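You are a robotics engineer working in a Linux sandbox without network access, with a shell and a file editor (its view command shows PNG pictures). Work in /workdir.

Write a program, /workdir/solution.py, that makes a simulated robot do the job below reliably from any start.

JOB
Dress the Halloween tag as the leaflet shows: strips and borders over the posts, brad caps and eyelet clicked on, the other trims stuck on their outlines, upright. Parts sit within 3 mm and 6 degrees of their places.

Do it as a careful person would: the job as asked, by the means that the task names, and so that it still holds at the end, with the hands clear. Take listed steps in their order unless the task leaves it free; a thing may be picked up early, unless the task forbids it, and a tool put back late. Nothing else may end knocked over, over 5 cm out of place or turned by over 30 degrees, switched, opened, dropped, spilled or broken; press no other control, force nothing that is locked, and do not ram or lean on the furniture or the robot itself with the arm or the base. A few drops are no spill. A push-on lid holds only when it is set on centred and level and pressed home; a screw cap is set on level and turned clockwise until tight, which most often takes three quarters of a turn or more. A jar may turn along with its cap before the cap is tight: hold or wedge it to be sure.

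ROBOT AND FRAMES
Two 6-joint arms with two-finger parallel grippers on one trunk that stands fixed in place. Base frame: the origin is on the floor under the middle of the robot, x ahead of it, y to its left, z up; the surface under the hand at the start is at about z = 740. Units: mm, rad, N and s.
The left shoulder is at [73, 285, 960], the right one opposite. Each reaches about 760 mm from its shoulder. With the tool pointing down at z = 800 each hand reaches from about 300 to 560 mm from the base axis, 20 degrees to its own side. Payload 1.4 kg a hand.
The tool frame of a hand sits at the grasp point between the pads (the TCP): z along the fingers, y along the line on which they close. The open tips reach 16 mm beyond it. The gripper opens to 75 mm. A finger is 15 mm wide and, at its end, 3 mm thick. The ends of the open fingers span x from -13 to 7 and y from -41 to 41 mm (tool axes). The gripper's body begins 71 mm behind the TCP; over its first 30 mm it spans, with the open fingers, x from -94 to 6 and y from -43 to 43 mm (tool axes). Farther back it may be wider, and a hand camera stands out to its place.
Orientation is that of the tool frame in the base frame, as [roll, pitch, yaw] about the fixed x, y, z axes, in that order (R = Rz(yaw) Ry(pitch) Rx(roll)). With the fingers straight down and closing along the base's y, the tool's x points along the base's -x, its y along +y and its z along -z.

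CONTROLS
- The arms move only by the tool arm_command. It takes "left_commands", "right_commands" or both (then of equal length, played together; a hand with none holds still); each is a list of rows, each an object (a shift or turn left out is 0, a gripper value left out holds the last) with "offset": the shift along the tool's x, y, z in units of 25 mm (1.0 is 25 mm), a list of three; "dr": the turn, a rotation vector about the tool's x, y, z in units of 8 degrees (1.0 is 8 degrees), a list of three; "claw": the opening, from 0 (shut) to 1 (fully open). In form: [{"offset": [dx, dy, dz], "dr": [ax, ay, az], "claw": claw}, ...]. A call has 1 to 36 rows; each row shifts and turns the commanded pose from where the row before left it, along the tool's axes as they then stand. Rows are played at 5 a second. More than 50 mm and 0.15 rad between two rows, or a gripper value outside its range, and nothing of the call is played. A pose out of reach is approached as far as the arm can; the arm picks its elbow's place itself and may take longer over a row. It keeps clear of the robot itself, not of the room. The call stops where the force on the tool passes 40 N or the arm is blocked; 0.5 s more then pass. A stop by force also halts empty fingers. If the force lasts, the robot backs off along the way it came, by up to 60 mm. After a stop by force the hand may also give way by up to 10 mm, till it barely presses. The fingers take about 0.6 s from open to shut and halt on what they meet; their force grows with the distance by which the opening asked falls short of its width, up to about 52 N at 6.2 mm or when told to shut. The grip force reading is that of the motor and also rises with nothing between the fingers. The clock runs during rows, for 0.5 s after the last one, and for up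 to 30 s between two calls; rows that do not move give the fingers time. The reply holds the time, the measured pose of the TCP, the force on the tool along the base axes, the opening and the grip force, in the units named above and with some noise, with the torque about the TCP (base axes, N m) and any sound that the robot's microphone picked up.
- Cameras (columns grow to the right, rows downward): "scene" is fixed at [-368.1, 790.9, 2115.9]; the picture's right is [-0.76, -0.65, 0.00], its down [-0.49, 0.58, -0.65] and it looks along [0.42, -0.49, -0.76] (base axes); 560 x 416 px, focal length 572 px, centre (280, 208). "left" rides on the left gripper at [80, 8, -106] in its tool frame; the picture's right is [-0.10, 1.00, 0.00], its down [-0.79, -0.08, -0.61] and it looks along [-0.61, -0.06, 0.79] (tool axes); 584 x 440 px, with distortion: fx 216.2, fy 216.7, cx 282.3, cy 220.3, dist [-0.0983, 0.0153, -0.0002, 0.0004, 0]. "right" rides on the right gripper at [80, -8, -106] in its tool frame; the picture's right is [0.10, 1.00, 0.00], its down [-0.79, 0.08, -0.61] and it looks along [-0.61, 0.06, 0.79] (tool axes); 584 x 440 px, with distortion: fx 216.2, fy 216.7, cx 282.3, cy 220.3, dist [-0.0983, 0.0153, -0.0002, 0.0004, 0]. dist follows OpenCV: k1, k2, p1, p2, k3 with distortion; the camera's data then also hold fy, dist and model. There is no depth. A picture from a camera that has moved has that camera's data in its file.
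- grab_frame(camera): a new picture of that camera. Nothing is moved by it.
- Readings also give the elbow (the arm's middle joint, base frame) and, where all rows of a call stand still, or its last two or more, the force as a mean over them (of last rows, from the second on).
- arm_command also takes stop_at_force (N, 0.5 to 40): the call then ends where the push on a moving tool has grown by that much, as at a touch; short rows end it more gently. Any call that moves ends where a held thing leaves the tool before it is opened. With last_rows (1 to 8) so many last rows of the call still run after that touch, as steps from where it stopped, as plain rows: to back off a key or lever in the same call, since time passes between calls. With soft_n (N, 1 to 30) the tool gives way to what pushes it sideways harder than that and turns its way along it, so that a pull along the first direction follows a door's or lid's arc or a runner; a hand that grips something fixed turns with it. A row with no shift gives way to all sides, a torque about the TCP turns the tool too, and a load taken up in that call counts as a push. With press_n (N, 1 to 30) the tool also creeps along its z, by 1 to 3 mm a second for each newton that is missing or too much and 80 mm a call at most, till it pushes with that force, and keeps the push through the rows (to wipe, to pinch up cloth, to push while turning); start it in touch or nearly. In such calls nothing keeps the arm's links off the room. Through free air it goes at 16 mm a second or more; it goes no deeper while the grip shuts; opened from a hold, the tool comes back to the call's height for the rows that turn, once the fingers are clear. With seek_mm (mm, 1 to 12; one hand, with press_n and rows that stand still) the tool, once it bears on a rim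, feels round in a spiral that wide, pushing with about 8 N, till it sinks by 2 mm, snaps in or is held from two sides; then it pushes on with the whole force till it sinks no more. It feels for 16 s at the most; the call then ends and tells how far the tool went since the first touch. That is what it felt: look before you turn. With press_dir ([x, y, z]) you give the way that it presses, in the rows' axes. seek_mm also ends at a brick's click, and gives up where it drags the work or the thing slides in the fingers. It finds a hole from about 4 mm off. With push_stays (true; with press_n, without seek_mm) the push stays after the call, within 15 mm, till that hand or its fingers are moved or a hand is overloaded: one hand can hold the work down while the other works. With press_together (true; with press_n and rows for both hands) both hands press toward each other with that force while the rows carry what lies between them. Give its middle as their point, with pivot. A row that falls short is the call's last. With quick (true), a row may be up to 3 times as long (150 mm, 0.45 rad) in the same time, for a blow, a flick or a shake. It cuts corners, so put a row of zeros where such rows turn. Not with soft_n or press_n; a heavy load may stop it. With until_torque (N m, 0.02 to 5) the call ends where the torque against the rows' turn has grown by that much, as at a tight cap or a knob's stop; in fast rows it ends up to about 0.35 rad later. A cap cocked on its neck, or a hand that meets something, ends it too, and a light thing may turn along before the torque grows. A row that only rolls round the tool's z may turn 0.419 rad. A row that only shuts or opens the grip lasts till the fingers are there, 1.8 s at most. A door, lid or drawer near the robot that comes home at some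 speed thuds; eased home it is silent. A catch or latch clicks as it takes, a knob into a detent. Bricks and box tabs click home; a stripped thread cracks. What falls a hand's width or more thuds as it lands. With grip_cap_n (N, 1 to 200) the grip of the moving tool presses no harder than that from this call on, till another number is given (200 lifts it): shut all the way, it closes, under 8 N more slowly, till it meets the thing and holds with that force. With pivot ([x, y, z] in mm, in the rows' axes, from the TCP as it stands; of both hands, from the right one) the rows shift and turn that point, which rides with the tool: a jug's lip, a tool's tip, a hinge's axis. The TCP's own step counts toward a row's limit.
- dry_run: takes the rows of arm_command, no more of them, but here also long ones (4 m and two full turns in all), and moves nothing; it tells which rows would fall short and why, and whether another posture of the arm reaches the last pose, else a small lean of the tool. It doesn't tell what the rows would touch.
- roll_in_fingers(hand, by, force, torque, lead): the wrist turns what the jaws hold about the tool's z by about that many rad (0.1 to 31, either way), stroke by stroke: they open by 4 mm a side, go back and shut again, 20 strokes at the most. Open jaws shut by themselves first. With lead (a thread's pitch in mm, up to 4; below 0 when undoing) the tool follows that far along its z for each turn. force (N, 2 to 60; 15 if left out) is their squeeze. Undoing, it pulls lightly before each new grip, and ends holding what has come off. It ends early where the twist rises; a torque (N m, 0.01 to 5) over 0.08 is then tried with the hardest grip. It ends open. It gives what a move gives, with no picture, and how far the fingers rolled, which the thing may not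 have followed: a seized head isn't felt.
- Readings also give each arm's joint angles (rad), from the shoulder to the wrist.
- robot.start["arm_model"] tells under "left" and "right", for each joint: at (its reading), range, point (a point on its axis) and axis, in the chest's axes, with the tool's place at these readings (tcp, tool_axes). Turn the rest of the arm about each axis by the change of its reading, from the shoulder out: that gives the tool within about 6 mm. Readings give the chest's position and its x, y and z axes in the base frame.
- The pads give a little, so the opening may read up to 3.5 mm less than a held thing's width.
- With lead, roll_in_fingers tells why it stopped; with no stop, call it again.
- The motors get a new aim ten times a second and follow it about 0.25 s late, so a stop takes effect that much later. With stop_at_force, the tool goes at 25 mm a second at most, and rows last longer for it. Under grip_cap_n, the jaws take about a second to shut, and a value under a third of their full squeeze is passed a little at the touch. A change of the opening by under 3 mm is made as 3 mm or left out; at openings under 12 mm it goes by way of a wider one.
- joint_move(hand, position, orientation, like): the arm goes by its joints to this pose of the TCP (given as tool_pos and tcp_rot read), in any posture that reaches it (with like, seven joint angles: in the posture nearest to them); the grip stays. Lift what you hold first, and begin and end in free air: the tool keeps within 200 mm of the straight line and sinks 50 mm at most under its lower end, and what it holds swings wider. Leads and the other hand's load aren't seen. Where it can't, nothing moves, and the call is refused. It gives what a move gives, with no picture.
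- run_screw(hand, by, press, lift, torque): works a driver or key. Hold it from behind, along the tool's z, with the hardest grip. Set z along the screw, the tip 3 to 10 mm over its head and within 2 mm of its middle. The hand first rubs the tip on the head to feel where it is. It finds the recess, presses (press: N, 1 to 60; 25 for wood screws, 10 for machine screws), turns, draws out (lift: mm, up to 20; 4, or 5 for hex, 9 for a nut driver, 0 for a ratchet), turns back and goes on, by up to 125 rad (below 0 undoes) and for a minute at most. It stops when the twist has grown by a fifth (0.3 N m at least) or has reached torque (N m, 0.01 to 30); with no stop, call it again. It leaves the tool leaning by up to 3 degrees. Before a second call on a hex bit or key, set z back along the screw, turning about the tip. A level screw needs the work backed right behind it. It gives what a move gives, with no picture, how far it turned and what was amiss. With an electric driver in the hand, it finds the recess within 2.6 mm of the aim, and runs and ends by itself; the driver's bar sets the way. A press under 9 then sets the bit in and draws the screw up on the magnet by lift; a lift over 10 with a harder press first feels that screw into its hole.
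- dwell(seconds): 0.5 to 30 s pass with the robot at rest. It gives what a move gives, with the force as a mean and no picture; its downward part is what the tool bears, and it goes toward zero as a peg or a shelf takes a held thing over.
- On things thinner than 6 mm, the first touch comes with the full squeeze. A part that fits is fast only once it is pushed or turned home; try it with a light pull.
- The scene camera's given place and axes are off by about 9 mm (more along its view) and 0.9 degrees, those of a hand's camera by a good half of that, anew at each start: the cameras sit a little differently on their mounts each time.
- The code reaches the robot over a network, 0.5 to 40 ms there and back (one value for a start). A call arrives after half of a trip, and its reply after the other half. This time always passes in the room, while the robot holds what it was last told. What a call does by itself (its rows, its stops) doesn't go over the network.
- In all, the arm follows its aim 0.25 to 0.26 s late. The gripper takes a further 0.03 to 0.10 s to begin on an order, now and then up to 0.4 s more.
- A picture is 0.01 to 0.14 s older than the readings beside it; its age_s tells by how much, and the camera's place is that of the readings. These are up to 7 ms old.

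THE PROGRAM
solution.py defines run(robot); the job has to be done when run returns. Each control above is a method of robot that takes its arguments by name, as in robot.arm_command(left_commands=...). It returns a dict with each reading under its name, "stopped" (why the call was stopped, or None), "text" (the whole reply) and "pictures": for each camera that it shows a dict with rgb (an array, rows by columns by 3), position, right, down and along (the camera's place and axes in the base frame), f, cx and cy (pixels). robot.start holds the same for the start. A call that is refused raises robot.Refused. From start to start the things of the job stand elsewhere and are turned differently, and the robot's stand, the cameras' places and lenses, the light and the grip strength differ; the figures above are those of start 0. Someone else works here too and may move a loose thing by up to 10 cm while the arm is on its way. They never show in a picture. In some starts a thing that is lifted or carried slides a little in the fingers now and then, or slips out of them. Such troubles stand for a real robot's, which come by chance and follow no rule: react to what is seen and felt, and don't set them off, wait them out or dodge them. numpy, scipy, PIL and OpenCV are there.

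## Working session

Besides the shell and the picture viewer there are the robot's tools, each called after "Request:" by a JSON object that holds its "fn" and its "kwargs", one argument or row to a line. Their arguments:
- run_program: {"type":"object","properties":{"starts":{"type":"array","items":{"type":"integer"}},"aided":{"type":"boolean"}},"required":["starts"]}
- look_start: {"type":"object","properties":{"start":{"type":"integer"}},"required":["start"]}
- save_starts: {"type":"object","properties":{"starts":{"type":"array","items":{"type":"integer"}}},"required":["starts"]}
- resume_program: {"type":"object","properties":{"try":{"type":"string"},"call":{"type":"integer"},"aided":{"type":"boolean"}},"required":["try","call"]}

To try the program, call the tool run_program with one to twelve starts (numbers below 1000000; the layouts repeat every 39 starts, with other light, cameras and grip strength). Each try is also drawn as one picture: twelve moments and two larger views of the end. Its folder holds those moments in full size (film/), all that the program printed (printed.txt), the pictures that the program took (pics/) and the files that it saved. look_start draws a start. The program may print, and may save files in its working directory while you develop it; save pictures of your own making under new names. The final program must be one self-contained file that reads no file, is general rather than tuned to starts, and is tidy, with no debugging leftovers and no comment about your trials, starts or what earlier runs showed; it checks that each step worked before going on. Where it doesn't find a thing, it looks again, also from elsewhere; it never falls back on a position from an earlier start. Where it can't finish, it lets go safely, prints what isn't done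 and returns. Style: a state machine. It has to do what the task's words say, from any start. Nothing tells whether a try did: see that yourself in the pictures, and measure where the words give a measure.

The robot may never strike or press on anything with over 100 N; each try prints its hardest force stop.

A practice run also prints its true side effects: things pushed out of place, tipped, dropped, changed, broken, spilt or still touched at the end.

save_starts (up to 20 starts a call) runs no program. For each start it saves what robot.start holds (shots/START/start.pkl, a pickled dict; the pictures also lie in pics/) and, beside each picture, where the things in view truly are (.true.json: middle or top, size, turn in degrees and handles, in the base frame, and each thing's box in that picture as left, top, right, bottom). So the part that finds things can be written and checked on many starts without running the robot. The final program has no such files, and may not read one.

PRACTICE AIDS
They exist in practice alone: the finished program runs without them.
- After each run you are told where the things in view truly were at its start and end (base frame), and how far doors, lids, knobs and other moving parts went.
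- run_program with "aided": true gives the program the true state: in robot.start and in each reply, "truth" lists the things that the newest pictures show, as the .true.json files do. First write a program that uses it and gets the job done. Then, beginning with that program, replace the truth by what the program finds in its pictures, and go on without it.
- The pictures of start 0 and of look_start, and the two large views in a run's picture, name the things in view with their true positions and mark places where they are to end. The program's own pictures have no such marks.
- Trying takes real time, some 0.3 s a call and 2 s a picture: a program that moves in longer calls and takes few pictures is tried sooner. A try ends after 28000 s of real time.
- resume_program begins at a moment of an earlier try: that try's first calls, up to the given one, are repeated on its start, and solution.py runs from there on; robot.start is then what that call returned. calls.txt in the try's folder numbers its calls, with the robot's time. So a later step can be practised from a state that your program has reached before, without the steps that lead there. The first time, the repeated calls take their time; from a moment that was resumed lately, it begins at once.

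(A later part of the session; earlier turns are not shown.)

```bash
cd /workdir && cat src/g_plan.py src/d_arm.py
```

```text
# ---------------------------------------------------------------- planning a move

class Fix(enum.Enum):
    POSTS = "over its posts"
    CLICK = "clicked on"
    GLUE = "stuck on"
    NONE = "set aside"


@dataclass(eq=False)
class Place:
    """Where a part is to go, and how it is fixed there."""
    kind: Kind
    pose: np.ndarray
    fix: Fix
    item: Item = None
    tries: int = 0


def leaflet():
    """The places in the order of the leaflet."""
    return [Place(STRIP, flat(-12, -50, 0), Fix.POSTS), Place(STRIP, flat(-12, 50, 0), Fix.POSTS),
            Place(BONES, flat(76, 0, 3), Fix.POSTS), Place(PUMPKINS, flat(-100, 0, 3), Fix.POSTS),
            *(Place(CAP, flat(*post, 6), Fix.CLICK) for post in POSTS),
            Place(CAT, flat(33, 0, 0), Fix.GLUE), Place(BAT, flat(48.7, -10, 5), Fix.GLUE),
            Place(POISON, flat(-20, 20.5, 0), Fix.GLUE), Place(VENOM, flat(-20, -20.5, 0), Fix.GLUE),
            *(Place(kind, flat(-59, y, 0), Fix.GLUE) for kind, y in zip(ROSETTES, (28, 0, -28))),
            Place(EYELET, flat(*EYELET_HOLE, 0), Fix.CLICK)]


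@dataclass(eq=False)
class Hold:
    pose: np.ndarray        # of the part, in the tool's frame
    width: float
    cost: float = 0.0


@dataclass
class Stance:
    cost: float
    tool: np.ndarray
    gap: float              # how far the fingers may open there


@dataclass
class Plan:
    cost: float
    arm: Arm
    hold: Hold
    pick: Stance
    place: Place


TILTS = (-33, -26, -17, -8, 0, 8, 16, 22, 28, 34, 39, 44, 48)       # degrees; beyond them the hand meets the ground
ROLLS = [(4, 0), *itertools.product((7, 10, 13, 16, 19), (-1.5, 0))]    # degrees, and mm that the fingertips stay higher
PAD = pairs(7, TIP, -7, TIP, -32, -13, 7, -13)                      # a finger's inner face, in the tool's x and z
PAD_EDGES = ConvexHull(PAD).equations
PAD_SPOTS = np.stack(np.meshgrid(np.arange(-10, 9, 0.5), np.arange(4, 18, 0.2)), -1).reshape(-1, 2)
PICK_GAPS = ((14, 3, 0.0), (14, 1, 0.3), (10, 1, 0.7), (6, 1, 1.8), (3, 0, 4.0))    # opening beyond the width, margin, cost
PUT_GAPS = ((11, 2, 0.0), (7, 2, 0.05), (7, 1, 0.2), (4, 1, 0.7), (3, 0, 1.5))
ENGAGED = 8.0           # a part whose holes are this low on the posts may be let go
HOVER = 22.0
LYING = {kind: 92 if kind is EYELET else 90 for kind in (CAP, EYELET, *ROSETTES)}     # degrees of lean


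def cheapest(options):
    return min(filter(None, options), key=lambda option: option.cost, default=None)


def tilt_cost(degrees):
    return ((degrees - 6) / 30) ** 2


def strain(q):
    """How awkward the arm stands."""
    near = np.maximum(0.25 - np.minimum(q - JOINT_LOW, JOINT_HIGH - q), 0).sum()
    return (max(0.0, 1.05 - q[2]) / 0.28) ** 2 + 4 * near + 0.2 * abs(q[5]) + 0.3 * abs(q[4] - math.pi / 2)


def upward(tilt):
    """The vertical in the x and z of a tool that is tilted by so many degrees."""
    return -np.array([math.sin(tilt * DEG), math.cos(tilt * DEG)])


@functools.lru_cache(None)
def pad_spot(wall, tilt, *floors):
    """Where on the pads the middle of a part's wall lies best, and what the rest of the wall costs.

    The tool has this tilt against the part.  Each floor is a tilt against the ground and how far
    below the middle of the wall the fingers may then reach.
    """
    spots = PAD_SPOTS
    for against, depth in floors:
        spots = spots[(spots @ upward(against)) - (PAD @ upward(against)).min() <= depth]
    if not len(spots):
        return None, math.inf
    samples = spots[:, None] + np.linspace(-0.5, 0.5, 7)[:, None] * (wall[1] - wall[0]) * upward(tilt)
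    inside = -1.5 * np.log(np.exp((samples @ PAD_EDGES[:, :2].T + PAD_EDGES[:, 2]) / 1.5).sum(-1))
    cover = (1 - np.exp(-np.maximum(inside + 1, 0) / 2.5)).mean(1)
    x, z = spots[cover.argmax()]
    return np.array([x, 0, z]), 0.5 / max(cover.max() - 0.12, 1e-3)


def slants(place):
    """By how many degrees a part may lean when it is brought to this place."""
    if place.fix is Fix.NONE:
        return (0, 5, -5, 9, -9) + (15, -15, 22, -22) * (lean_of(place.pose) < 0.1) if place.kind.round else (0,)
    return (0, 3, -3, 6, -6) if place.fix is Fix.POSTS else (0, 7, 10, 12, 14, 16, 18) if place.kind is EYELET else (0,)


def standing(kind, lean):
    """How high the middle of its wall lies when a round part leans by so many degrees."""
    return float(((EZ * np.mean(kind.wall) - kind.corners) @ tipped(lean)[2]).max())


@functools.lru_cache(None)
def flat_holds(kind):
    """Holds of a flat part.  A rolled hand reaches farther, but its upper finger must go deep or it slips over the edge."""
    middle, holds = np.mean(kind.wall), []
    rolls = [(0, 0), (0, 1.7)] + [(side * roll, lift) for side in (1, -1) for roll, lift in ROLLS] * (kind.tips < 0)
    for (x, y, heading, width), flip, tilt, (roll, lift) in itertools.product(kind.grips, (-90, 90), TILTS, rolls):
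        spot, cost = pad_spot(kind.wall, tilt, (tilt, middle - kind.tips - lift))
        if cost < 5:
            turn = tool_turn((heading + flip) * DEG, tilt * DEG, roll * DEG)
            tool = frame((x, y, middle - width / 2 * abs(turn[2, 1])) - turn @ spot, turn)
            cost += 2 * tilt_cost(tilt) + abs(roll) * (0.35 + 0.1 * lift) + math.hypot(x, y) / 25
            holds.append(Hold(inv(tool), width, cost))
    return sorted(holds, key=lambda hold: hold.cost)


@functools.lru_cache(None)
def round_holds(kind, lean, goal_lean, final, leans):
    """Holds that take a round part from one lean to another; all angles in degrees."""
    middle, holds = np.mean(kind.wall), {}
    for tilt, sign, goal_sign, slant, lift in itertools.product(TILTS, (1, -1), (1, -1), leans, (0, 2.0, 4.0)):
        against = (tilt + sign * lean + 180) % 360 - 180
        put_tilt = (against - goal_sign * goal_lean - slant + 180) % 360 - 180
        if TILTS[0] - 1 <= put_tilt <= TILTS[-1] + 1:
            depth = middle - kind.tips if final else standing(kind, goal_sign * goal_lean + slant) - 1.5
            spot, cost = pad_spot(kind.wall, against, (tilt, standing(kind, lean) - 1.5 - lift), (put_tilt, depth))
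            if cost < 5:
                turn = tool_turn(0, against * DEG)
                hold = Hold(inv(frame(EZ * middle - turn @ spot, turn)), 2 * kind.radius,
                            cost + tilt_cost(tilt) + tilt_cost(put_tilt))
                holds.setdefault((against, *spot), hold)
    return sorted(holds.values(), key=lambda hold: hold.cost)


def resting(kind, x, y, lean=0, heading=0.0):
    """The place of a part that is set aside on the board."""
    turn = tipped(lean, heading)
    return Place(kind, frame((x, y, BOARD_Z + standing(kind, lean)) - turn @ EZ * np.mean(kind.wall), turn), Fix.NONE)


class Planner:
    """Chooses the hand, the hold and the poses that bring one part toward its place."""

    def __init__(self, arms, bench, item, margin=0.06):
        self.arms, self.item, self.kind, self.margin, self.failed = arms, item, item.kind, margin, bench.failed[item.kind]
        self.poses = {arm: arm.pose for arm in arms}
        self.relief = Relief(bench.bodies(but=item), arms[0].base())
        self.spins = np.array([flat(0, 0, 0, turn * DEG) for turn in range(0, 360, 15 if self.kind.round else 360)])
        self.here = Place(self.kind, item.pose, Fix.NONE)
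        if self.kind.round:
            lean = round(lean_of(item.pose) / DEG) * is_propped(item.pose) or 90 * round(lean_of(item.pose) / DEG / 90)
            turn = tipped(LYING[self.kind] if lean == 90 else lean, math.atan2(item.pose[1, 2], item.pose[0, 2]) * (0 < lean < 180))
            self.here.pose = frame(item.middle - turn @ self.kind.middle, turn)
        self.pick, self.put, self.direct = map(functools.lru_cache(None), (self.pick, self.put, self.direct))

    def stance(self, arm, tools, costs, width, gaps, room, rise=0.0):
        """The best of these tool poses that is in reach and clear, if need be by rising.

        It is better for being like the pose that the hand has, and worse for being like one that has failed.
        """
        def like(other):
            apart = np.linalg.norm(tools[:, :3, 3] - other[:3, 3], axis=1)
            return np.exp(((tools[:, :3, :3] * other[:3, :3]).sum((1, 2)) - 3) / 0.12 - (apart / 90) ** 2)

        options, best = [], None
        costs = costs + 0.6 * (1 - like(self.poses[arm])) + 2.5 * sum(map(like, self.failed))
        for k in np.flatnonzero((tools[:, 2, 2] < -0.6) & (abs(tools[:, 2, 1]) < 0.45)):
            q = arm.joints_for(tools[k], self.margin)
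            if q is not None:
                options.append((costs[k] + strain(q) + self.kind.round * abs(tools[k, 2, 1]) * 8, tools[k]))
        for cost, tool in sorted(options, key=first):
            if best and cost > best.cost:
                break
            lack = max(0.0, room - self.relief.room(tool, width, 0))
            if lack <= rise and arm.joints_for(shifted(tool, EZ * HOVER), self.margin / 2) is not None:
                for extra, margin, price in gaps:
                    needed = max(lack, room - self.relief.room(tool, min(width + extra, FULL_GAP), margin))
                    if needed <= rise:
                        best = cheapest([best, Stance(cost + price + 0.2 * needed, shifted(tool, EZ * needed), width + extra)])
                    if needed <= lack:
                        break
        return best

    def pick(self, arm, hold, place, askew=False):
        """Where the tool must stand to take the part."""
        turns = [about(self.kind.middle, EX * roll * DEG) for roll in ((0, 8, -8, 16, -16) if askew else (0,))]
        tools = np.concatenate([place.pose @ self.spins @ turn @ inv(hold.pose) for turn in turns])
        return self.stance(arm, tools, 0.0, hold.width, PICK_GAPS, 0.8 if self.kind.tips > 0 else 0.0)

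    def put(self, arm, hold, place, lenient=False):
        """Where the tool must stand for the part to be at its place; once it is held, less room will do."""
        kind, back, room = self.kind, inv(hold.pose), -0.3 if lenient else 0.6
        closing = unit(back[:3, 1] * (1, 1, 0))
        axis = closing if kind.round else np.cross(closing, EZ)
        upright = place.pose @ self.spins @ flat(0, 0, 0, math.atan2(closing[0], closing[1]) * kind.round)
        poses = np.concatenate([upright @ about(kind.anchors.mean(0), axis * slant * DEG) for slant in slants(place)])
        if place.fix is Fix.NONE:
            poses[:, 2, 3] = 0.3 + carry(place.pose, kind.corners)[:, 2].min() - (poses[:, 2, :3] @ kind.corners.T).min(1)
        rise = 3.0 if place.fix is Fix.NONE else 2.0 * (lenient and place.fix is Fix.GLUE)
        if place.fix is Fix.POSTS:
            poses[:, 2, 3] += 1.5
            rise, room = ENGAGED - 1.5 - place.pose[2, 3], room - 0.3
        return self.stance(arm, poses @ back, np.abs(slants(place)).repeat(len(upright)) / 5, hold.width, PUT_GAPS, room, rise)

    def direct(self, start, place):
        """The best single move from one place to another, or None."""
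        kind, best = self.kind, None
        leans = (round(lean_of(end.pose) / DEG) for end in (start, place))
        askew = kind.round and start is self.here and place.fix is Fix.NONE and lean_of(start.pose) < 45 * DEG
        holds = round_holds(kind, *leans, place.fix is not Fix.NONE, slants(place)) if kind.round else flat_holds(kind)
        for hold, arm in itertools.product(holds, self.arms):
            if best and hold.cost > best.cost - 1.0:
                break
            pick = self.pick(arm, hold, start, askew)
            put = pick and self.put(arm, hold, place)
            if put:
                best = cheapest([best, Plan(hold.cost + pick.cost + put.cost + 0.3 * arm.parked, arm, hold, pick, place)])
        return best

    def spots(self):
        """Free spots on the board, the handiest first."""
        grid = np.stack(np.meshgrid(np.arange(-150, 130, 10), np.arange(-290, 300, 10)), -1).reshape(-1, 2)
        around = np.concatenate([ring(radius, 2 * radius) for radius in range(2, 31, 4)])
        free, spots = grid[(self.relief.height(grid[:, None] + around) == BOARD_Z).all(1)], []
        for spot in sorted(free, key=lambda spot: norm(spot) + 0.5 * norm(spot - self.item.middle[:2])):
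            if all(norm(spot - other) > 55 for other in spots):
                spots.append(spot)
        return spots[:8]

    def rests(self):
        """Places where the part may be set aside, in groups, each with where it would have to go next."""
        kind = self.kind
        if not kind.round:
            stands = [Place(kind, flat(x, y, STAND_Z), Fix.NONE) for owner, x, y in STANDS if kind in (owner, PUMPKINS if owner is BONES else None)]
            for group in (stands, *([resting(kind, *spot, 0, yaw * DEG) for yaw in (0, 45, -45, 90, -90)] for spot in self.spots)):
                yield [(rest, None) for rest in group if norm(rest.pose[:3, 3] - self.item.pose[:3, 3]) > 8
                       and self.relief.over(carry(rest.pose, kind.filling * 1.1), 3) > -0.5]
            return
        if kind is not EYELET and lean_of(self.item.pose) < 125 * DEG:
            yield from ([(resting(kind, *spot), None)] for spot in self.spots)
        for spot in self.spots:
            upright = None if kind is EYELET else resting(kind, *spot)
            yield [(resting(kind, *spot, LYING[kind], heading * DEG), upright) for heading in range(0, 360, 30)]

    def by_rest(self, reach, place):
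        """The best move to a rest from which the part can go on; reach gives the move to a rest."""
        def onward(*stops):
            stops = list(filter(None, stops))
            plans = (self.direct(a, b) for a, b in zip(stops, stops[1:]))
            return sum(plan.cost if plan else math.inf for plan in plans)

        found = []
        for group in self.rests():
            ahead = [(onward(rest, then, place), rest) for rest, then in group if then is None or reach(rest)]
            plans = [(cost, reach(rest)) for cost, rest in ahead if cost < math.inf]
            found += filter(None, [cheapest(replace(plan, cost=plan.cost + cost) for cost, plan in plans if plan)])
            if len(found) == 4:
                break
        return cheapest(found)

    def plan(self, place):
        """The next move; where the direct one is awkward, a way over a rest is weighed against it."""
        plan = self.direct(self.here, place)
        if plan and (plan.cost < 10.5 or self.kind.round):
            return plan
        return cheapest([plan, self.by_rest(lambda rest: self.direct(self.here, rest), place)])

    def again(self, old, place):
        """The next move after a closer look; the rest that was chosen stays, if it is still free and needed."""
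        rest = old.place
        if rest is not place and self.relief.over(carry(rest.pose, self.kind.filling), 5) > -1:
            plan = self.direct(self.here, rest)
            if plan and not (self.kind.round and self.direct(self.here, place)):
                return plan
< truncated lines 292-327 >
..., 10]) * 1e3    # N mm per rad
ROW_GRAIN = np.array([0.1] * 3 + [0.01 * DEG] * 3)      # the robot rounds each row to these steps
FULL_GAP, FREE_GRIP = 75.0, 200                         # the widest opening; the force that lifts the grip's limit
TAG_GUESS = (465.0, 30.0, 753.0)                        # the middle of the work area, in the base frame
FINGERTIP = np.array([(0, 0, TIP)])

# What the readings do not tell: one vector of errors, learnt from pictures of the tag.
OFFSET, PLAY, SAG, BASE, MOUNT = slice(0, 6), slice(6, 12), slice(12, 15), slice(15, 21), slice(21, 27)
ERROR_SIZES = np.r_[[0.04] * 6, [0.0015] * 6, [0.004] * 3, [80, 80, 10], [0.02, 0.02, 0.08], [3.5, 3.5, 6], [0.006] * 3]


def spin(axis, angle):
    c, s = math.cos(angle), math.sin(angle)
    return np.array([[[1, 0, 0], [0, c, -s], [0, s, c]], [[c, 0, s], [0, 1, 0], [-s, 0, c]],
                     [[c, -s, 0], [s, c, 0], [0, 0, 1]]][axis])


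def tool_turn(yaw, tilt=0.0, roll=0.0):
    """Fingers down, then leant: tilt swings them away from the camera, roll lowers one of them."""
    return spin(2, yaw) @ spin(0, roll) @ spin(1, -tilt) @ np.diag([-1.0, 1.0, -1.0])


def links(sign, q):
    """The tool's pose in the base frame, and each joint's axis and a point on it."""
    turn = spin(2, sign * q[0])
    points, axes = [np.array([60.0, -300.0 * sign, 960.0])], [sign * EZ] + [turn[:, 1]] * 3
    points.append(points[0] + 20 * turn[:, 0])
    for angle, link in zip(q[1:4], ((0, 0, UPPER_ARM), (-60, 0, 245), (0, 0, WRIST))):
        turn = turn @ spin(1, angle)
        points.append(points[-1] + turn @ link)
    axes.append(sign * turn[:, 0])
    turn = turn @ spin(0, sign * (q[4] - math.pi / 2)) @ spin(2, sign * q[5])
    return frame(points[-1] + turn @ TOOL, turn), np.array(axes + [sign * turn[:, 2]]), np.array(points + points[-1:])


def joints_of(sign, pose):
    """Joint angles for a tool pose in the base frame, or None when the arm is too short."""
    wrist = pose[:3, 3] - pose[:3, :3] @ TOOL - (60.0, -300.0 * sign, 960.0)
    heading = math.atan2(wrist[1], wrist[0])
    turn = spin(2, -heading) @ pose[:3, :3]
    pitch = (math.atan2(turn[0, 2], turn[2, 2]) + 1) % (2 * math.pi) - 1
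    out, up = math.hypot(wrist[0], wrist[1]) - WRIST * math.sin(pitch) - 20, wrist[2] - WRIST * math.cos(pitch)
    bend = (out * out + up * up - UPPER_ARM ** 2 - FOREARM ** 2) / (2 * UPPER_ARM * FOREARM)
    if abs(bend) > 1:
        return None
    elbow = math.acos(bend)
    shoulder = math.atan2(out, up) - math.atan2(FOREARM * math.sin(elbow), UPPER_ARM + FOREARM * bend)
    return np.array([sign * heading, shoulder, elbow + ELBOW_BEND, pitch - shoulder - elbow - ELBOW_BEND,
                     math.pi / 2 - sign * math.asin(np.clip(turn[1, 2], -1, 1)),
                     sign * math.atan2(turn[1, 0], turn[1, 1])])


def weight_on_joints(q):
    """Rough gravity torque on shoulder, elbow and wrist, N m."""
    lean = np.sin(np.cumsum(q[1:4]) - (0, ELBOW_BEND, 0))
    return np.cumsum((lean * (8.5, 5.0, 1.0))[::-1])[::-1]


@functools.lru_cache(64)
def about_shoulder(sign, *six):
    hub = frame((60.0, -300.0 * sign, 960.0))
    return hub @ twist(np.array(six)) @ inv(hub)


def camera_given(picture):
    u, _, v = np.linalg.svd(np.array([picture["right"], picture["down"], picture["along"]]).T)
    return frame(picture["position"], u @ v)


class Setback(Exception):
    """Something has not gone as planned."""


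class Arm:
    """Moves one hand to true poses in the tag's frame, and learns its own errors from what it sees."""

    def __init__(self, robot, side):
        self.robot, self.side, self.sign = robot, side, -1 if side == "left" else 1
        self.q, self.lag = None, np.zeros(6)
        self.aim_known = self.parked = self.snapped = self.taught = False
        self.note(robot.start)
        self.aim, self.commanded = self.q, links(self.sign, self.q)[0]
        self.given_mount = inv(self.commanded) @ camera_given(robot.start["pictures"][side])
        self.start_over(inv(frame(TAG_GUESS)))

    def start_over(self, from_base):
        """Forget what was learnt, and begin from this guess of the base frame."""
        self.from_base, self.errors, self.cov = from_base, np.zeros(len(ERROR_SIZES)), np.diag(ERROR_SIZES ** 2)
        self.see_fingers(self.robot.start["pictures"][self.side], self.robot.start[self.side + "_finger_gap"])

    def note(self, reply):
        side = self.side
        self.reply = reply
        self.gap = reply[side + "_finger_gap"]
        self.snapped |= any(line.startswith("heard") and "snap" in line for line in reply.get("text", "").splitlines())
        self.moved_to(frame(reply[side + "_tool_pos"], Rotation.from_euler("xyz", reply[side + "_tcp_rot"]).as_matrix()))

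    def moved_to(self, reading):
        """Take a new reading; the play of each joint is forgotten as it turns."""
        q = joints_of(self.sign, reading)
        if q is None:
            q = np.delete(self.reply[self.side + "_joint angles"], 2)
        if self.q is not None:
            keep, turned = np.ones(len(self.errors)), abs(q - self.q)
            keep[PLAY] = np.exp(-turned / 0.3 - np.minimum(turned * 2, 0.01))
            self.lag *= math.exp(-turned.max() / 0.15)
            self.errors *= keep
            self.cov = self.cov * np.outer(keep, keep) + np.diag((1 - keep ** 2) * ERROR_SIZES ** 2)
        self.q = q

    def joint_errors(self, q, errors):
        return errors[OFFSET] + errors[PLAY] + np.r_[0, errors[SAG] * weight_on_joints(q), 0, 0]

    def base(self, errors=None):
        """The base frame as this arm finds it."""
        return self.from_base @ about_shoulder(self.sign, *(self.errors if errors is None else errors)[BASE])

    def pose_at(self, q, errors=None):
        errors = self.errors if errors is None else errors
        return self.base(errors) @ links(self.sign, q + self.joint_errors(q, errors))[0]

    def mount(self, errors=None):
        return self.given_mount @ twist((self.errors if errors is None else errors)[MOUNT])

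    @property
    def pose(self):
        return self.pose_at(self.q)

    def joints_for(self, pose, margin=0.0):
        """The readings at which the tool truly has this pose, or None where it is out of reach."""
        q = joints_of(self.sign, inv(self.base()) @ pose)
        if q is None:
            return None
        q = q - self.joint_errors(q, self.errors)
        within = (q > JOINT_LOW + margin).all() and (q < JOINT_HIGH - margin).all() and q[2] > ELBOW_LEAST - 0.15 + 2 * margin
        return q if within else None

    def rates(self, points, q):
        """How points that ride with the tool move with each joint: points by axes by joints."""
        tool, axes, pivots = links(self.sign, q)
        return np.cross(axes, carry(tool, points)[:, None] - pivots).transpose(0, 2, 1)

    def camera(self, errors=None):
        return self.pose_at(self.q, errors) @ self.mount(errors)

    def doubt(self, place):
        """For a pose that follows from the errors: its rates of change with them, and its covariance."""
        back, steps = inv(place(self.errors)), ERROR_SIZES * 1e-3
        rate = np.array([untwist(back @ place(self.errors + step)) for step in np.diag(steps)]).T / steps
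        return rate, rate @ self.cov @ rate.T + spread(0.1, 0.03)

    def learn(self, place, pose, cov):
        """Take in that such a pose has turned out to be this one, with this covariance."""
        rate, doubt = self.doubt(place)
        gain = self.cov @ rate.T @ np.linalg.inv(doubt)
        for _ in range(3):
            self.errors = self.errors + gain @ untwist(inv(place(self.errors)) @ pose)
        self.cov = self.cov - gain @ (doubt - cov) @ gain.T

    def snap(self):
        picture = self.robot.grab_frame(camera=self.side)["pictures"][self.side]
        self.moved_to(camera_given(picture) @ inv(self.given_mount))
        view = View(picture)
        view.pose = self.camera()
        view.hand = hand_blockers(self.pose, self.gap)
        return view

    def see_fingers(self, picture, gap):
        """Learn how the camera sits on its mount from the open fingers in its picture."""
        def place(errors):
            return inv(self.mount(errors))

        view, shape, doubt = View(picture), finger_shape(gap), self.doubt(place)[1]
        guess = place(self.errors)
        fit = max((view.fit(shape, guess, doubt, 14, frame(EZ * depth) @ guess) for depth in (0, -7, 7)),
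                  key=lambda fit: fit.score)
        if fit.score > 0.45:
            self.learn(place, fit.pose, fit.cov)

    def see_tag(self, view, search=False, learn=True):
        """Correct the view's pose, and the errors, by the tag in the picture."""
        def place(errors):
            return inv(self.camera(errors))

        doubt = self.doubt(place)[1]
        reach = np.clip(2 + 2 * math.sqrt(doubt[:3, :3].trace()), 4, 10)
        starts = [None]
        if search:
            starts += [view.fit(TAG_BODY, pose, spread(15, 4), 10).pose
                       for pose in view.scan(TAG_BODY, np.zeros(2), search, 0, np.arange(-15, 16, 3) * DEG, 3.0)]
        fit = max((view.fit(TAG, np.eye(4), doubt, reach if start is None else 4, start) for start in starts),
                  key=lambda fit: fit.count)
        if fit.score < (0.56 if search else 0.48) or fit.count < (150 if search else 40):
            return None
        correction = inv(fit.pose)
        if learn:
            self.learn(place, inv(correction @ view.pose), fit.cov)
        view.pose = correction @ view.pose
        view.hand = hand_blockers(view.pose @ inv(self.mount()), self.gap)
        return fit

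    def rows_to(self, goals):
        """Rows through these joint aims, as finely as the robot takes them, and the pose that they lead to."""
        rows, pose = [], self.commanded
        for q in goals:
            step = untwist(inv(pose) @ links(self.sign, q)[0])
            step = np.round(step / ROW_GRAIN) * ROW_GRAIN
            rows.append({"offset": (step[:3] / 25).tolist(), "dr": (step[3:] / (8 * DEG)).tolist()})
            pose = pose @ twist(step)
        return rows, pose

    def allows(self, goals):
        """Whether the robot itself would let the arm go through these joint angles."""
        rows = self.rows_to(goals[::-1 - len(goals) // 36][::-1])[0]
        try:
            return "every row is in reach" in self.robot.dry_run(**{self.side + "_commands": rows})["text"]
        except self.robot.Refused:
            return False

    def play(self, aims, gap=None, **options):
        """Send the arm through these joint aims, in steps that keep within a row's limits."""
        steps, self.parked = [], False
        for start, end in zip((self.aim, *aims), aims):
            whole = untwist(inv(links(self.sign, start)[0]) @ links(self.sign, end)[0])
            count = int(max(norm(whole[:3]) / 42, norm(whole[3:]) / 0.128, abs(end - start).max() / 0.16)) + 1
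            steps += list(np.linspace(start, end, count + 1)[1:])
        while steps:
            (rows, commanded), aim, steps = self.rows_to(steps[:36]), steps[:36][-1], steps[36:]
            if gap is not None:
                rows[0]["claw"] = float(np.clip(gap / FULL_GAP, 0, 1))
            self.note(self.robot.arm_command(**{self.side + "_commands": rows}, **options))
            self.aim, self.commanded = aim, commanded
            if self.reply["stopped"]:
                self.aim, self.commanded, self.aim_known = self.q, links(self.sign, self.q)[0], False
                raise Setback(self.reply["stopped"])

    def renew_aim(self):
        """At the start and after a stop, tell the robot the aim in full.  For free air only."""
        if not self.aim_known:
            with contextlib.suppress(self.robot.Refused):
                self.note(self.robot.joint_move(hand=self.side, position=self.commanded[:3, 3].tolist(),
                                                orientation=Rotation.from_matrix(self.commanded[:3, :3]).as_euler("xyz").tolist()))
                self.aim_known = not self.reply["stopped"]

    def follow(self, goals, gap=None, rest=0):
        """Go through these joint angles, each joint aiming ahead by what its friction costs."""
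        path = np.array([self.q, *goals])
        index = np.arange(len(path))
        ahead = path[np.minimum(index + 2, index[-1])] - path[np.maximum(index - 2, 0)]
        aims = path - DROOP + self.lag + TRAIL * np.clip(ahead / 3e-3, -1, 1)
        self.play([*aims, *[aims[-1]] * rest], gap)

    def glide(self, *poses, pitch=2.5, gap=None, rest=0):
        """Go straight from pose to pose, so many mm a row, as far as they are in reach."""
        goals = []
        for start, end in zip((self.pose, *poses), poses):
            count = int(max(norm(end[:3, 3] - start[:3, 3]) / pitch, norm(rotvec(inv(start) @ end)) / 0.06)) + 1
            goals += [self.joints_for(blend(start, end, (k + 1) / count)) for k in range(count)]
        self.follow([q for q in goals if q is not None] or [self.q], gap, rest)

    def miss(self, pose, points):
        """How far points of the tool are from where this pose puts them: sideways and in height."""
        apart = carry(self.pose, points) - carry(pose, points)
        return np.linalg.norm(apart[:, :2], axis=1).max(), abs(apart[:, 2]).max()

    def steer(self, pose, points=FINGERTIP, sideways=1.0, height=1.0, tries=4):
        """Correct the pose in small steps until these points of the tool are close enough."""
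        points = np.r_[points, points.mean(0) + 10 * np.r_[np.eye(3), -np.eye(3)]]
        for _ in range(tries):
            if (np.array(self.miss(pose, points[:-6])) < (sideways, height)).all():
                return
            wanted = (carry(pose, points) - carry(self.pose, points)).ravel()
            rates = (self.base()[:3, :3] @ self.rates(points, self.q)).reshape(-1, 6)
            step = np.linalg.solve(rates.T @ rates + np.diag(RELUCTANCE ** 2) * len(points), rates.T @ wanted)
            goal = self.q + step
            self.follow([goal])
            self.lag = np.clip(self.lag + 0.35 * (goal - self.q), -TRAIL / 2, TRAIL / 2)

    def settle(self, pose, points, sideways, height):
        """Steer, then take the lead off the aim, so that the hand stays where it is."""
        for _ in range(3):
            self.steer(pose, points, sideways, height)
            self.play([self.q])
            if (np.array(self.miss(pose, points)) < (sideways + 0.5, height + 0.7)).all():
                return

    def push(self, point, forces):
        """Press down at this point of the tool with each force in turn: the soft joints are the spring."""
        give = -self.rates(np.array([point]), self.q)[0, 2] / STIFFNESS
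        self.play([self.q + give * force for force in forces])

    def grip(self, gap, force=None):
        options = {} if force is None else {"grip_cap_n": force}
        self.play([self.aim] * (1 if gap or force == FREE_GRIP else 3), gap, **options)
```

```bash
cd /workdir && sed -n 290,320p src/g_plan.py; sed -n 1,16p src/d_arm.py; cat src/b_kit.py src/e_room.py
```

```text
            if plan and not (self.kind.round and self.direct(self.here, place)):
                return plan
        return self.plan(place)

    def aside(self, arm, hold, place):
        """Where a part that is in the hand can be set aside."""
        def reach(rest):
            put = self.put(arm, hold, rest)
            return put and Plan(put.cost, arm, hold, None, rest)

        return self.by_rest(reach, place)


def viewpoint(arms, relief, point, turn):
    """A hand and a pose from which its camera looks at a point, if it can from a side turned by so much."""
    options = []
    for arm, yaw, tilt, distance in itertools.product(arms, range(-90, 91, 30), (-10, 5, 20, 35), (200, 240)):
        away = point - carry(arm.base(), (60, -300 * arm.sign, 0))
        rotation, mount = tool_turn(math.atan2(away[1], away[0]) + yaw * DEG, tilt * DEG), arm.mount()
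        tool = frame(point - rotation @ (mount[:3, 2] * distance + mount[:3, 3]), rotation)
        tool = raised(tool, np.r_[BODY_SKIN, FINGERTIP], relief.highest + 18)
        q = arm.joints_for(tool, 0.1)
        if q is not None and relief.room(tool, FULL_GAP, 5) > 8:
            cost = strain(q) + abs(yaw - turn) / 40 + tilt / 20 + distance / 50 + 0.5 * arm.parked
            options.append((cost, arm, tool))
    return min(options, key=first, default=(0, None, None))[1:]


# ---------------------------------------------------------------- one arm

JOINT_LOW = np.array([-2.583, -1.536, 0.035, -1.536, 0.035, -2.059])
JOINT_HIGH = np.array([3.019, 2.059, 3.054, 1.536, 3.107, 2.059])
UPPER_ARM, FOREARM, ELBOW_BEND, WRIST, TOOL = 264.0, 252.24, 0.2402, 74.0, np.array([44.0, 0.0, 166.3])
ELBOW_STEADY, ELBOW_LEAST = 0.8, 0.55                   # a straighter arm wavers, and cannot be steered
TRAIL = np.array([3, 13, 4.3, 2.6, 6, 4]) * 1e-3        # how far friction holds each joint behind its aim
DROOP = np.array([0, 3, 0, 0, 0, 0]) * 1e-3             # how far its weight takes it beyond
RELUCTANCE = np.array([50, 170, 50, 40, 40, 15])        # mm per rad: fine steering spares the stickiest joint
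STIFFNESS = np.array([80, 80, 80, 10, 10, 10]) * 1e3    # N mm per rad
ROW_GRAIN = np.array([0.1] * 3 + [0.01 * DEG] * 3)      # the robot rounds each row to these steps
FULL_GAP, FREE_GRIP = 75.0, 200                         # the widest opening; the force that lifts the grip's limit
TAG_GUESS = (465.0, 30.0, 753.0)                        # the middle of the work area, in the base frame
FINGERTIP = np.array([(0, 0, TIP)])


# ---------------------------------------------------------------- the kit

TABLE_Z, BOARD_Z, STAND_Z = -13.0, -5.0, 3.0        # heights in the tag's frame
BOARD, TABLE_FRONT = box(-180, 150, -330, 330), -228.0

# Tints: the change of log colour (r, g, b) from outside a patch to inside it.
LIGHT, DARK = np.array([1, 1, 1]) / 3, np.array([-1, -1, -1]) / 3
GOLD, ORANGE, RED = np.array([0, 0.6, -0.6]), np.array([0.7, -0.3, -0.4]), np.array([1.0, 0, 0])
PURPLE, GREEN = np.array([0, -0.8, 0.8]), np.array([-1.0, 1.0, 0])
CREAM, GREY = np.array([0, 0.5, 0.5]), np.array([-0.5, -0.9, 1.4])
# Hues: log r/g and log g/b, less those of the board.
GOLD_HUE, ORANGE_HUE, PURPLE_HUE, GREEN_HUE = HUES = (0.04, 0.8), (0.35, 0.38), (0.1, -0.75), (-0.47, 0.42)
NO_PROBES = np.zeros((0, 14))


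def probe_rows(points, along, outward, tint, width=0.0, room=99.0):
    """Probes: place, direction along and out of the edge, tint, width (lines only), free room beside it."""
    return np.c_[points, along, outward, np.tile(np.r_[tint, width, room], (len(points), 1))]


def edge(outline, z, tint, pitch=2.0, **kind):
    """Probes round a closed outline at height z."""
    outline = np.asarray(outline, np.float32)
    if cv2.contourArea(outline, oriented=True) < 0:
        outline = outline[::-1]
    outline = at_height(np.r_[outline, outline[:1]], z)
    sides = np.diff(outline, axis=0)
    run = np.r_[0, np.cumsum(np.linalg.norm(sides, axis=1))]
    count = max(6, round(run[-1] / pitch))
    marks = (np.arange(count) + 0.5) / count * run[-1]
    points = np.stack([np.interp(marks, run, outline[:, k]) for k in range(3)], 1)
    along = unit(sides)[np.searchsorted(run, marks) - 1]
    return probe_rows(points, along, np.cross(along, EZ), tint, **kind)


def dots(centres, size, room):
    points = at_height(centres, 0)
    return np.concatenate([probe_rows(points, np.tile(a, (len(points), 1)), np.tile(b, (len(points), 1)),
                                      LIGHT, size, room) for a, b in ((EX, EY), (EY, EX))])


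class Shape:
    """What a thing looks like.

    marks, beneath: edges on its top and on its underside; rim: the top edge of a wall that reaches
    down to the foot; solids: convex bodies that are known by their outline.
    """

    def __init__(self, marks=(), rim=(), beneath=(), solids=(), contrast=0.15, facing_up=True, foot=0.0):
        self.marks, self.rim, self.beneath = (np.concatenate([NO_PROBES, *rows]) for rows in (marks, rim, beneath))
        self.solids, self.contrast, self.facing_up, self.foot = solids, contrast, facing_up, foot


@dataclass(eq=False)
class Kind:
    """A sort of part.  Its own frame lies at the middle of its underside, x toward the tag's top."""
    name: str
    shape: Shape
    outline: np.ndarray
    height: float
    grips: list = field(default_factory=list)       # x, y, heading of the closing line (degrees), width
    hue: tuple = None                               # its strongest colour
    bodies: list = None                             # the room that it takes, as convex bodies
    wall: tuple = None                              # the heights between which the pads can hold it
    tips: float = 2.0                               # how far the fingertips stay above its underside
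    squeeze: float = 15.0                           # N
    anchors: np.ndarray = None                      # the points that must meet their place: holes, stem or corners

    def __post_init__(self):
        self.bodies = self.bodies or [Solid(prism(self.outline, 0, self.height))]
        self.corners = np.concatenate([body.corners for body in self.bodies])
        self.radius = float(np.linalg.norm(self.outline, axis=1).max())
        self.round = not self.grips
        self.middle = EZ * self.height / 2
        self.wall = self.wall or (0, self.height)
        if self.anchors is None:
            self.anchors = np.zeros((1, 3)) if self.round else at_height(ring(self.radius * 0.7, 4), 0)

    def filling(self):
        """Points all through the part."""
        axes = [np.arange(low, high, 2.0) for low, high in zip(self.corners.min(0), self.corners.max(0))]
        grid = np.stack(np.meshgrid(*axes), -1).reshape(-1, 3)
        return np.concatenate([self.corners, *(grid[body.depth(grid) < 0.01] for body in self.bodies)])


TAG_OUTLINE = mirrored(120, 36, 96, 60, -120, 60)
POSTS, POST_HEIGHT, EYELET_HOLE = pairs(76, 50, 76, -50, -100, 50, -100, -50), 11.5, (104, 0)
STARS = np.array([(11 * i, 11 * j + 5.5 * (i % 2)) for i in range(-10, 11) for j in range(-5, 6 - i % 2)])
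STARS = STARS[STARS[:, 0] + abs(STARS[:, 1]) < 150]
PLAQUE = mirrored(14.1, 0, 11.9, 17.5, 0, 15.0, -11.9, 17.5, -14.1, 0)
BOTTLE = mirrored(17.4, 6, 15.7, 10.2, 11.5, 11.8, -3.5, 11.8, -7.6, 10.2, -9.3, 6, -9.8, 3, -15.5, 3, -16.2, 5,
                  -17.6, 5)[:, ::-1]
TAG_LINES = [box(7, 59, -37.1, 37.1), PLAQUE + (-20, 20.5), BOTTLE + (-20, -20.5),
             *(ring(11.1, 32, (-59, y)) for y in (28, 0, -28))]
TAG = Shape([*(edge(line, 0, LIGHT, 4, width=1.0, room=12) for line in TAG_LINES), dots(STARS, 3.0, 4.5)],
            [edge(TAG_OUTLINE, 0, DARK, 6)], contrast=0.07, foot=BOARD_Z)
TAG_BODY = Shape([edge(TAG_OUTLINE, 0, DARK, 6)], contrast=0.12)


def holes(*centres):
    return [edge(ring(2.85, 16, centre), 3, DARK, 1.5, room=4) for centre in centres]


def strip_kind():
    outline = box(-102, 102, -7, 7)
    ends = edge(outline, 3, ORANGE, 1.5)
    shape = Shape(holes((88, 0), (-88, 0)), [edge(outline, 3, ORANGE, 4), ends[abs(ends[:, 0]) > 101]], contrast=0.1)
    return Kind("strip", shape, outline, 3, [(x, 0, 90, 14) for x in (0, -25, 25)], ORANGE_HUE, tips=-0.7,
                anchors=np.array([88 * EX, -88 * EX]))


def bone_kind():
    bone = union(pairs(-4.3, 7.6, 0.1, 8.8, 4.3, -7.6, -0.1, -8.8),
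                 *(ring(2.9, 24, np.multiply(centre, side)) for centre in ((-0.5, 8.7), (-3.7, 7.8)) for side in (1, -1)))
    outline = union(box(-7.5, 7.5, -60, 60), *(ring(5, 24, (x, y * 8.9)) for x in (-5, 5) for y in range(-4, 5)))
    shape = Shape([*(edge(bone + (0, y), 3, LIGHT, room=4) for y in (27, 0, -27)), *holes((0, 50), (0, -50))],
                  [edge(outline, 3, -RED, 2.5)])
    grips = [(0, y, 0, 20) for y in (0, 18, -18, 27, -27)] + [(0, y, 0, 15) for y in (51, -51)]
    return Kind("bone border", shape, outline, 3, grips, PURPLE_HUE, tips=-1.0, anchors=np.array([50 * EY, -50 * EY]))


def pumpkin_kind():
    wide = mirrored(4.2, 0, 3.6, 5.8, 0.3, 9.3, -4, 10.6, -8, 9.7, -11.2, 6.6, -12.3, 0)
    tall = mirrored(7.4, 0, 7.1, 4, 4, 7, -2, 8.4, -7, 7.6, -11, 4.7, -12.3, 0)
    outline = np.r_[pairs(15.3, -29, 13.7, 15, 10.5, 36), mirrored(6.6, 38, 6.6, 60, -9.2, 60, -9.2, 40, -14.3, 40)]
    rim = edge(outline, 3, -RED, 2.5)
    bodies = np.concatenate([edge(body + (0, y), 3, RED, room=5)
                             for body, y in ((wide, 28.6), (tall, 9.5), (wide, -9.4), (tall, -28.7))])
    clear = (abs(bodies[:, 7]) < 0.8) | (abs(bodies[:, 1]) > 35)
    eyes = [edge(ring(1, 12) * (2.6, 1.5) + (-0.1, y), 3, -RED, room=3) for y in (12.5, 6.4, -25.6, -31.6)]
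    shape = Shape([bodies[clear], *eyes, *holes((0, 50), (0, -50))], [rim[abs(rim[:, 1]) > 41]])
    grips = [(0, y, 0, 29) for y in (9, -29)] + [(-1.3, y, 0, 16) for y in (51, -51)]
    return Kind("pumpkin border", shape, outline, 3, grips, ORANGE_HUE, tips=-1.0, anchors=np.array([50 * EY, -50 * EY]))


def cat_kind():
    cat = pairs(7.8, -13.2, 5.2, -16.3, 5.3, -20, 7.8, -23.3, 0, -23.8, -3.4, -22, -7, -25, -12, -26.2, -17.7, -25.3,
                -18, -27.3, -21.1, -27.3, -21.1, -11.2, -17.7, -11.2, -17.4, -12.7, -12, -11.8, -7, -13, -3.5, -15.4, 0, -12.8)
    moon = pairs(21, 22.3, 21, 26.5, 18, 30.6, 13, 32.2, 8, 30.7, 5, 26.5, 4.7, 23, 5.8, 20, 8.3, 17.4, 7.8, 22, 10, 25.3,
                 14, 26.7, 18, 25.6)
    outline = box(-27, 27, -38, 38)
    shape = Shape([edge(cat, 5, DARK, 1.5), edge(moon, 5, LIGHT, 3, room=4), edge(box(-24.6, 24.6, -35.4, 35.4), 5, -ORANGE, 4)],
                  [edge(outline, 5, ORANGE, 4)], contrast=0.1)
    return Kind("cat picture", shape, outline, 5, [(0, y, 0, 54) for y in (0, 14, -14, 26, -26)], ORANGE_HUE, tips=1.5)


def bat_kind():
    outline = mirrored(6, 2.7, 3.3, 3, 3.3, 6, 5.5, 9, -0.5, 17.5, -1, 12.7, -4.5, 10.2, -3.3, 7.3, -5.7, 4.2, -6.1, 0)
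    shape = Shape(rim=[edge(outline, 7, DARK, 1.2)], contrast=0.25, foot=2.5)
    return Kind("bat", shape, outline, 7, [(0, 0, 0, 12), (0, 0, 90, 35)])


def label_kind(name, face, tint, grips, hue=None):
    outline = face * (np.ptp(face, axis=0) + 1.8) / np.ptp(face, axis=0)
    return Kind(name, Shape([edge(face, 7, tint, 1.5)], contrast=0.25), outline, 7, grips, hue)


def rosette_kind(name, tint, hue):
    shape = Shape([edge(ring(4.55), 12, CREAM, 1.2, room=6)], solids=[Solid(lathe((11.6, 3), (11.6, 10.5)), tint)])
    return Kind(name, shape, ring(11.6), 13, hue=hue, wall=(3, 11), tips=3.5,
                bodies=[Solid(lathe((8.5, 0), (11.6, 3), (11.6, 10.5), (4.5, 13)))])


def cap_kind():
    body = Solid(lathe((7.8, 0), (7.8, 7.5), (6.3, 10.1), (3.5, 11.5), (0.1, 12)), GOLD)
    shape = Shape(beneath=[edge(ring(2.9), 0, DARK, 1.2, room=4)], solids=[body])
    return Kind("brad cap", shape, ring(8), 12, hue=GOLD_HUE, bodies=[body], wall=(0, 9), tips=2.5, squeeze=30)


def eyelet_kind():
    solids = [Solid(lathe((8.8, 0), (8.8, 8)), GOLD), Solid(lathe((3.3, -4.5), (4.3, -3.3), (4.3, 0)), GOLD),
              Solid(lathe((2.6, 8.5), (9.3, 25)), GREY)]
    bodies = [*solids[:2], Solid(lathe((2.6, 8.5), (8.4, 25)))]
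    return Kind("eyelet", Shape(solids=solids), ring(9), 8, hue=GOLD_HUE, bodies=bodies, tips=0.8, squeeze=25,
                anchors=np.array([-4.5 * EZ]))


STRIP, BONES, PUMPKINS, CAT, BAT = strip_kind(), bone_kind(), pumpkin_kind(), cat_kind(), bat_kind()
POISON = label_kind("poison label", PLAQUE, LIGHT, [(0, 0, 0, 30), (0, 0, 90, 36)])
VENOM = label_kind("venom label", BOTTLE, np.array([0, 1.0, 0]), [(0, 4, 0, 25), (0, 0, 90, 37)], GREEN_HUE)
ROSETTES = [rosette_kind("orange rosette", ORANGE, ORANGE_HUE), rosette_kind("purple rosette", PURPLE, PURPLE_HUE),
            rosette_kind("green rosette", GREEN, GREEN_HUE)]
CAP, EYELET = cap_kind(), eyelet_kind()
TWO_FACED = (STRIP, BONES, POISON)      # these look much the same when turned half round

# The hand, in the tool's frame, with y counted from a finger's inner face.
TIP, TIP_HALF_WIDTH = 14.8, 7.0
FINGER_EDGE = np.array([(6.5, 22.9, -50.0), (6.6, 15.6, -32.5), (6.4, 7.5, -13.0), (6.4, 5.1, 0.3), (6.5, 2.6, 14.0),
                        (5.3, 0.4, 14.9), (-4.4, 0.0, 14.1), (-17.1, 0.1, 0.4), (-30.1, 1.0, -14.2), (-43.4, 1.9, -28.8)])
FINGER_CUTS = np.array([(TIP, -7, 7, 0, 3), (8, -12, 7, 0, 4), (0, -18, 7, 0, 5.3), (-13, -32, 7, 0.5, 8),
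                        (-32, -60, 7, 1, 16), (-43, -92, 8, 2, 21), (-66, -92, 11, 3, 24)])     # z, x range, y range
FINGER_SOLIDS = [[Solid(np.concatenate([at_height(box(*cut[1:]) * (1, side), cut[0]) for cut in cuts]))
                  for cuts in (FINGER_CUTS[:4], FINGER_CUTS[3:])] for side in (1, -1)]
HAND_BODY = Solid(prism(box(-94, 11, -45, 45), -190, -64))
CAMERA_BODY = Solid(prism(box(66, 102, -24, 24), -138, -97))


def finger_shape(gap):
    """The outlines that the two fingers show to their own camera."""
    groups = []
    for side in (1, -1):
        corners = (FINGER_EDGE + EY * gap / 2) * (1, side, 1)
        for a, b in zip(corners, corners[1:]):
            count = 2 + int(norm(b - a) / 3.5)
            points = a + (b - a) * (np.arange(count)[:, None] + 0.5) / count
            along = np.tile(unit(b - a), (count, 1))
            groups.append(probe_rows(points, along, -side * unit(np.cross(along, points - (80, 0, -106))), DARK))
    return Shape(groups, contrast=0.25, facing_up=False)


def hand_blockers(tool, gap):
    return [(HAND_BODY, tool)] + [(solid, tool @ frame(EY * side * gap / 2))
                                  for side, solids in zip((1, -1), FINGER_SOLIDS) for solid in solids]


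# ---------------------------------------------------------------- keeping clear

def blocks(half_x, half_y, top, *centres):
    return [prism(box(-half_x, half_x, -half_y, half_y) + centre, BOARD_Z, top) for centre in pairs(*centres)]


# What is built onto the board: the tag with its posts and its nest, and the stands that the parts come on.
POST_BODIES = [prism(ring(2.5, 8, post), 0, POST_HEIGHT) for post in POSTS]
FIXTURES = [prism(BOARD, TABLE_Z, BOARD_Z), prism(TAG_OUTLINE, BOARD_Z, 0), *POST_BODIES,
            *blocks(11, 3, 0, 65, 63, 65, -63, -82, 63, -82, -63), *blocks(3, 10, 0, 123, 24, 123, -24, -123, 24, -123, -24),
            *blocks(5, 5, STAND_Z, 60, 105, 60, -105, -60, 105, -60, -105), *blocks(6, 6, STAND_Z, 35, 200, 35, 260),
            *blocks(10.5, 6, STAND_Z, 100, 200, 100, 260), *blocks(21, 32, STAND_Z, -40, 230),
            *blocks(3, 11, STAND_Z, -124, 230), *blocks(9, 12, STAND_Z, 95, -190, 95, -270),
            *blocks(9, 9, STAND_Z, 20, -170, 20, -230, 20, -290), *blocks(10, 10, STAND_Z, -60, -230)]
LEAFLET_FOOT, LEAFLET_LEAN, LEAFLET_TOP, LEAFLET_HALF_WIDTH = 164, 25 * DEG, 262, 215
LEAFLET = pairs(0, -13, 128, 262, 200, -13).repeat(2, 0)
LEAFLET = np.c_[LEAFLET[:, 0] + LEAFLET_FOOT, [LEAFLET_HALF_WIDTH, -LEAFLET_HALF_WIDTH] * 3, LEAFLET[:, 1]]
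FLOOR = at_height(box(-600, TABLE_FRONT, -700, 700), TABLE_Z)
CLOTH = prism(pairs(150, -470, 170, -420, 210, -397, 258, -352, 330, -400, 330, -560, 165, -550), TABLE_Z, 40)
WALL = prism(box(-520, 360, -700, -610), TABLE_Z, 1000)
SHELF_CORNER = (146, 0, 890)        # the upper front edge of the robot's own shoulder plate, in the base frame
BODY_ROOM = 4.0


def skin(rings, pitch):
    """Points round a body that is given as rectangles: z, x range, y range."""
    return np.concatenate([edge(box(*cut[1:]), cut[0], LIGHT, pitch)[:, :3] for cut in rings] +
                          [at_height(box(*cut[1:]), cut[0]) for cut in rings])


def finger_rings(*levels):
    return [[np.interp(-z, -FINGER_CUTS[:, 0], column) for column in FINGER_CUTS.T] for z in levels]


FINGER_SKIN = np.r_[skin(finger_rings(TIP, 12, 9, 6, 3, 0), 3.5), skin(finger_rings(-4, -8, -13, -18, -24, -32), 7)]
BODY_SKIN = np.r_[skin([(-43, -92, 8, -36, 36), (-64, -94, 11, -45, 45), (-125, -94, 11, -45, 45), (-190, -94, 11, -45, 45)], 18),
                  skin([(z, 66, 102, -24, 24) for z in (-97, -138)], 10)]


@functools.lru_cache(256)
def finger_points(gap):
    return np.r_[FINGER_SKIN + EY * gap / 2, (FINGER_SKIN + EY * gap / 2) * (1, -1, 1)]


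class Relief:
    """The heights of all that a hand must keep off, as maps with cells of 1 mm."""

    CORNER, CELLS = np.array([-520, -700]), (880, 1400)

    def __init__(self, bodies, base=None):
        heights = np.full(self.CELLS, TABLE_Z, np.float32)
        self.highest = max(corners[:, 2].max() for corners in bodies)
        for corners in sorted([*bodies, CLOTH, WALL], key=lambda corners: corners[:, 2].max()):
            outline = np.round((corners[:, :2] - self.CORNER)[:, ::-1] * 8).astype(np.int32)
            cv2.fillConvexPoly(heights, cv2.convexHull(outline), float(corners[:, 2].max()), shift=3)
        x, y = (np.arange(count) + low for count, low in zip(self.CELLS, self.CORNER))
        slope = np.minimum((x[x > LEAFLET_FOOT] - LEAFLET_FOOT) / math.tan(LEAFLET_LEAN) + TABLE_Z + 10, LEAFLET_TOP)
        heights[np.ix_(x > LEAFLET_FOOT, abs(y) < LEAFLET_HALF_WIDTH)] = slope[:, None]
        if base is not None:
            shelf = carry(base, SHELF_CORNER)
            heights[x < shelf[0]] = np.maximum(heights[x < shelf[0]], shelf[2])
        self.maps = {0: heights}

    def height(self, points, margin=0):
        """The ground under points, taking in what stands up to the margin aside."""
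        if margin not in self.maps:
            self.maps[margin] = cv2.dilate(self.maps[0], cv2.getStructuringElement(cv2.MORPH_ELLIPSE, (2 * margin + 1,) * 2))
        cells = np.clip(np.round(np.asarray(points)[..., :2] - self.CORNER).astype(int), 0, np.array(self.CELLS) - 1)
        return self.maps[margin][cells[..., 0], cells[..., 1]]

    def over(self, points, margin=0):
        return (points[..., 2] - self.height(points, margin)).min(-1)

    def room(self, tool, gap, margin=1):
        """How far the hand could sink from this pose before it touches."""
        return min(self.over(carry(tool, finger_points(round(gap))), margin), self.over(carry(tool, BODY_SKIN), 5) - BODY_ROOM)


def raised(tool, points, level):
    """The tool lifted until none of these points that ride with it is under the level."""
    return shifted(tool, EZ * max(0.0, level - carry(tool, points)[:, 2].min()))


def reachable(arm, pose, step, most, margin=0.0):
    """The poses in reach, of those that lie step by step from this one toward the arm's handiest spot."""
    toward = unit((carry(arm.base(), (350, -220 * arm.sign, 0)) - pose[:3, 3]) * (1, 1, 0))
    poses = (shifted(pose, toward * by) for by in range(0, most, step))
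    return (pose for pose in poses if arm.joints_for(pose, margin) is not None)


def route(arm, relief, start, goal, gap, load=NO_POINTS):
    """Joint angles that lead from one pose over everything to another, or None."""
    points = np.r_[finger_points(round(gap))[::3], BODY_SKIN, load]
    level = relief.highest + 12

    def leg(a, b):
        ends = arm.joints_for(a), arm.joints_for(b)
        if ends[0] is None or ends[1] is None:
            return None
        count = int(max(norm(b[:3, 3] - a[:3, 3]) / 28, abs(ends[1] - ends[0]).max() / 0.085, norm(rotvec(inv(a) @ b)) / 0.085)) + 2
        goals = []
        for time in np.arange(1, count + 1) / count:
            share = time - math.sin(2 * math.pi * time) / (4 * math.pi)
            swung = arm.pose_at(ends[0] + (ends[1] - ends[0]) * share)
            straight = frame(a[:3, 3] + (b[:3, 3] - a[:3, 3]) * share, swung[:3, :3])
            for pose in (raised(straight, points, level), raised(swung, points, level)):
                q = arm.joints_for(pose)
                if q is not None and relief.over(carry(pose, points), 5) > 3:
                    break
            else:
                return None
            goals.append(q)
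        return goals

    up, down = (next(reachable(arm, raised(end, points, level), 5, 60), None) for end in (start, goal))
    if up is None or down is None:
        return None
    hubs = [arm.base() @ frame((x, -arm.sign * y, z), tool_turn(arm.sign * yaw * DEG, 10 * DEG))
            for x, y, z, yaw in ((360, 230, 850, 15), (330, 300, 940, 0), (340, 100, 900, 35))]
    for stops in ([], *([hub] for hub in hubs), *([shifted(up, EZ * 70), hub, shifted(down, EZ * 70)] for hub in hubs)):
        stops = [up, *stops, down]
        legs = [leg(a, b) for a, b in zip(stops, stops[1:])]
        if None not in legs:
            rise = [arm.joints_for(blend(start, up, share)) for share in (0.1, 0.25, 0.5, 0.8, 1, 1)]
            fall = [arm.joints_for(blend(down, goal, share)) for share in (0.4, 0.75, 1)]
            goals = rise * int(up[2, 3] > start[2, 3] + 4) + sum(legs, []) + fall * int(down[2, 3] > goal[2, 3] + 1)
            return [q for q in goals if q is not None]
    return None
```

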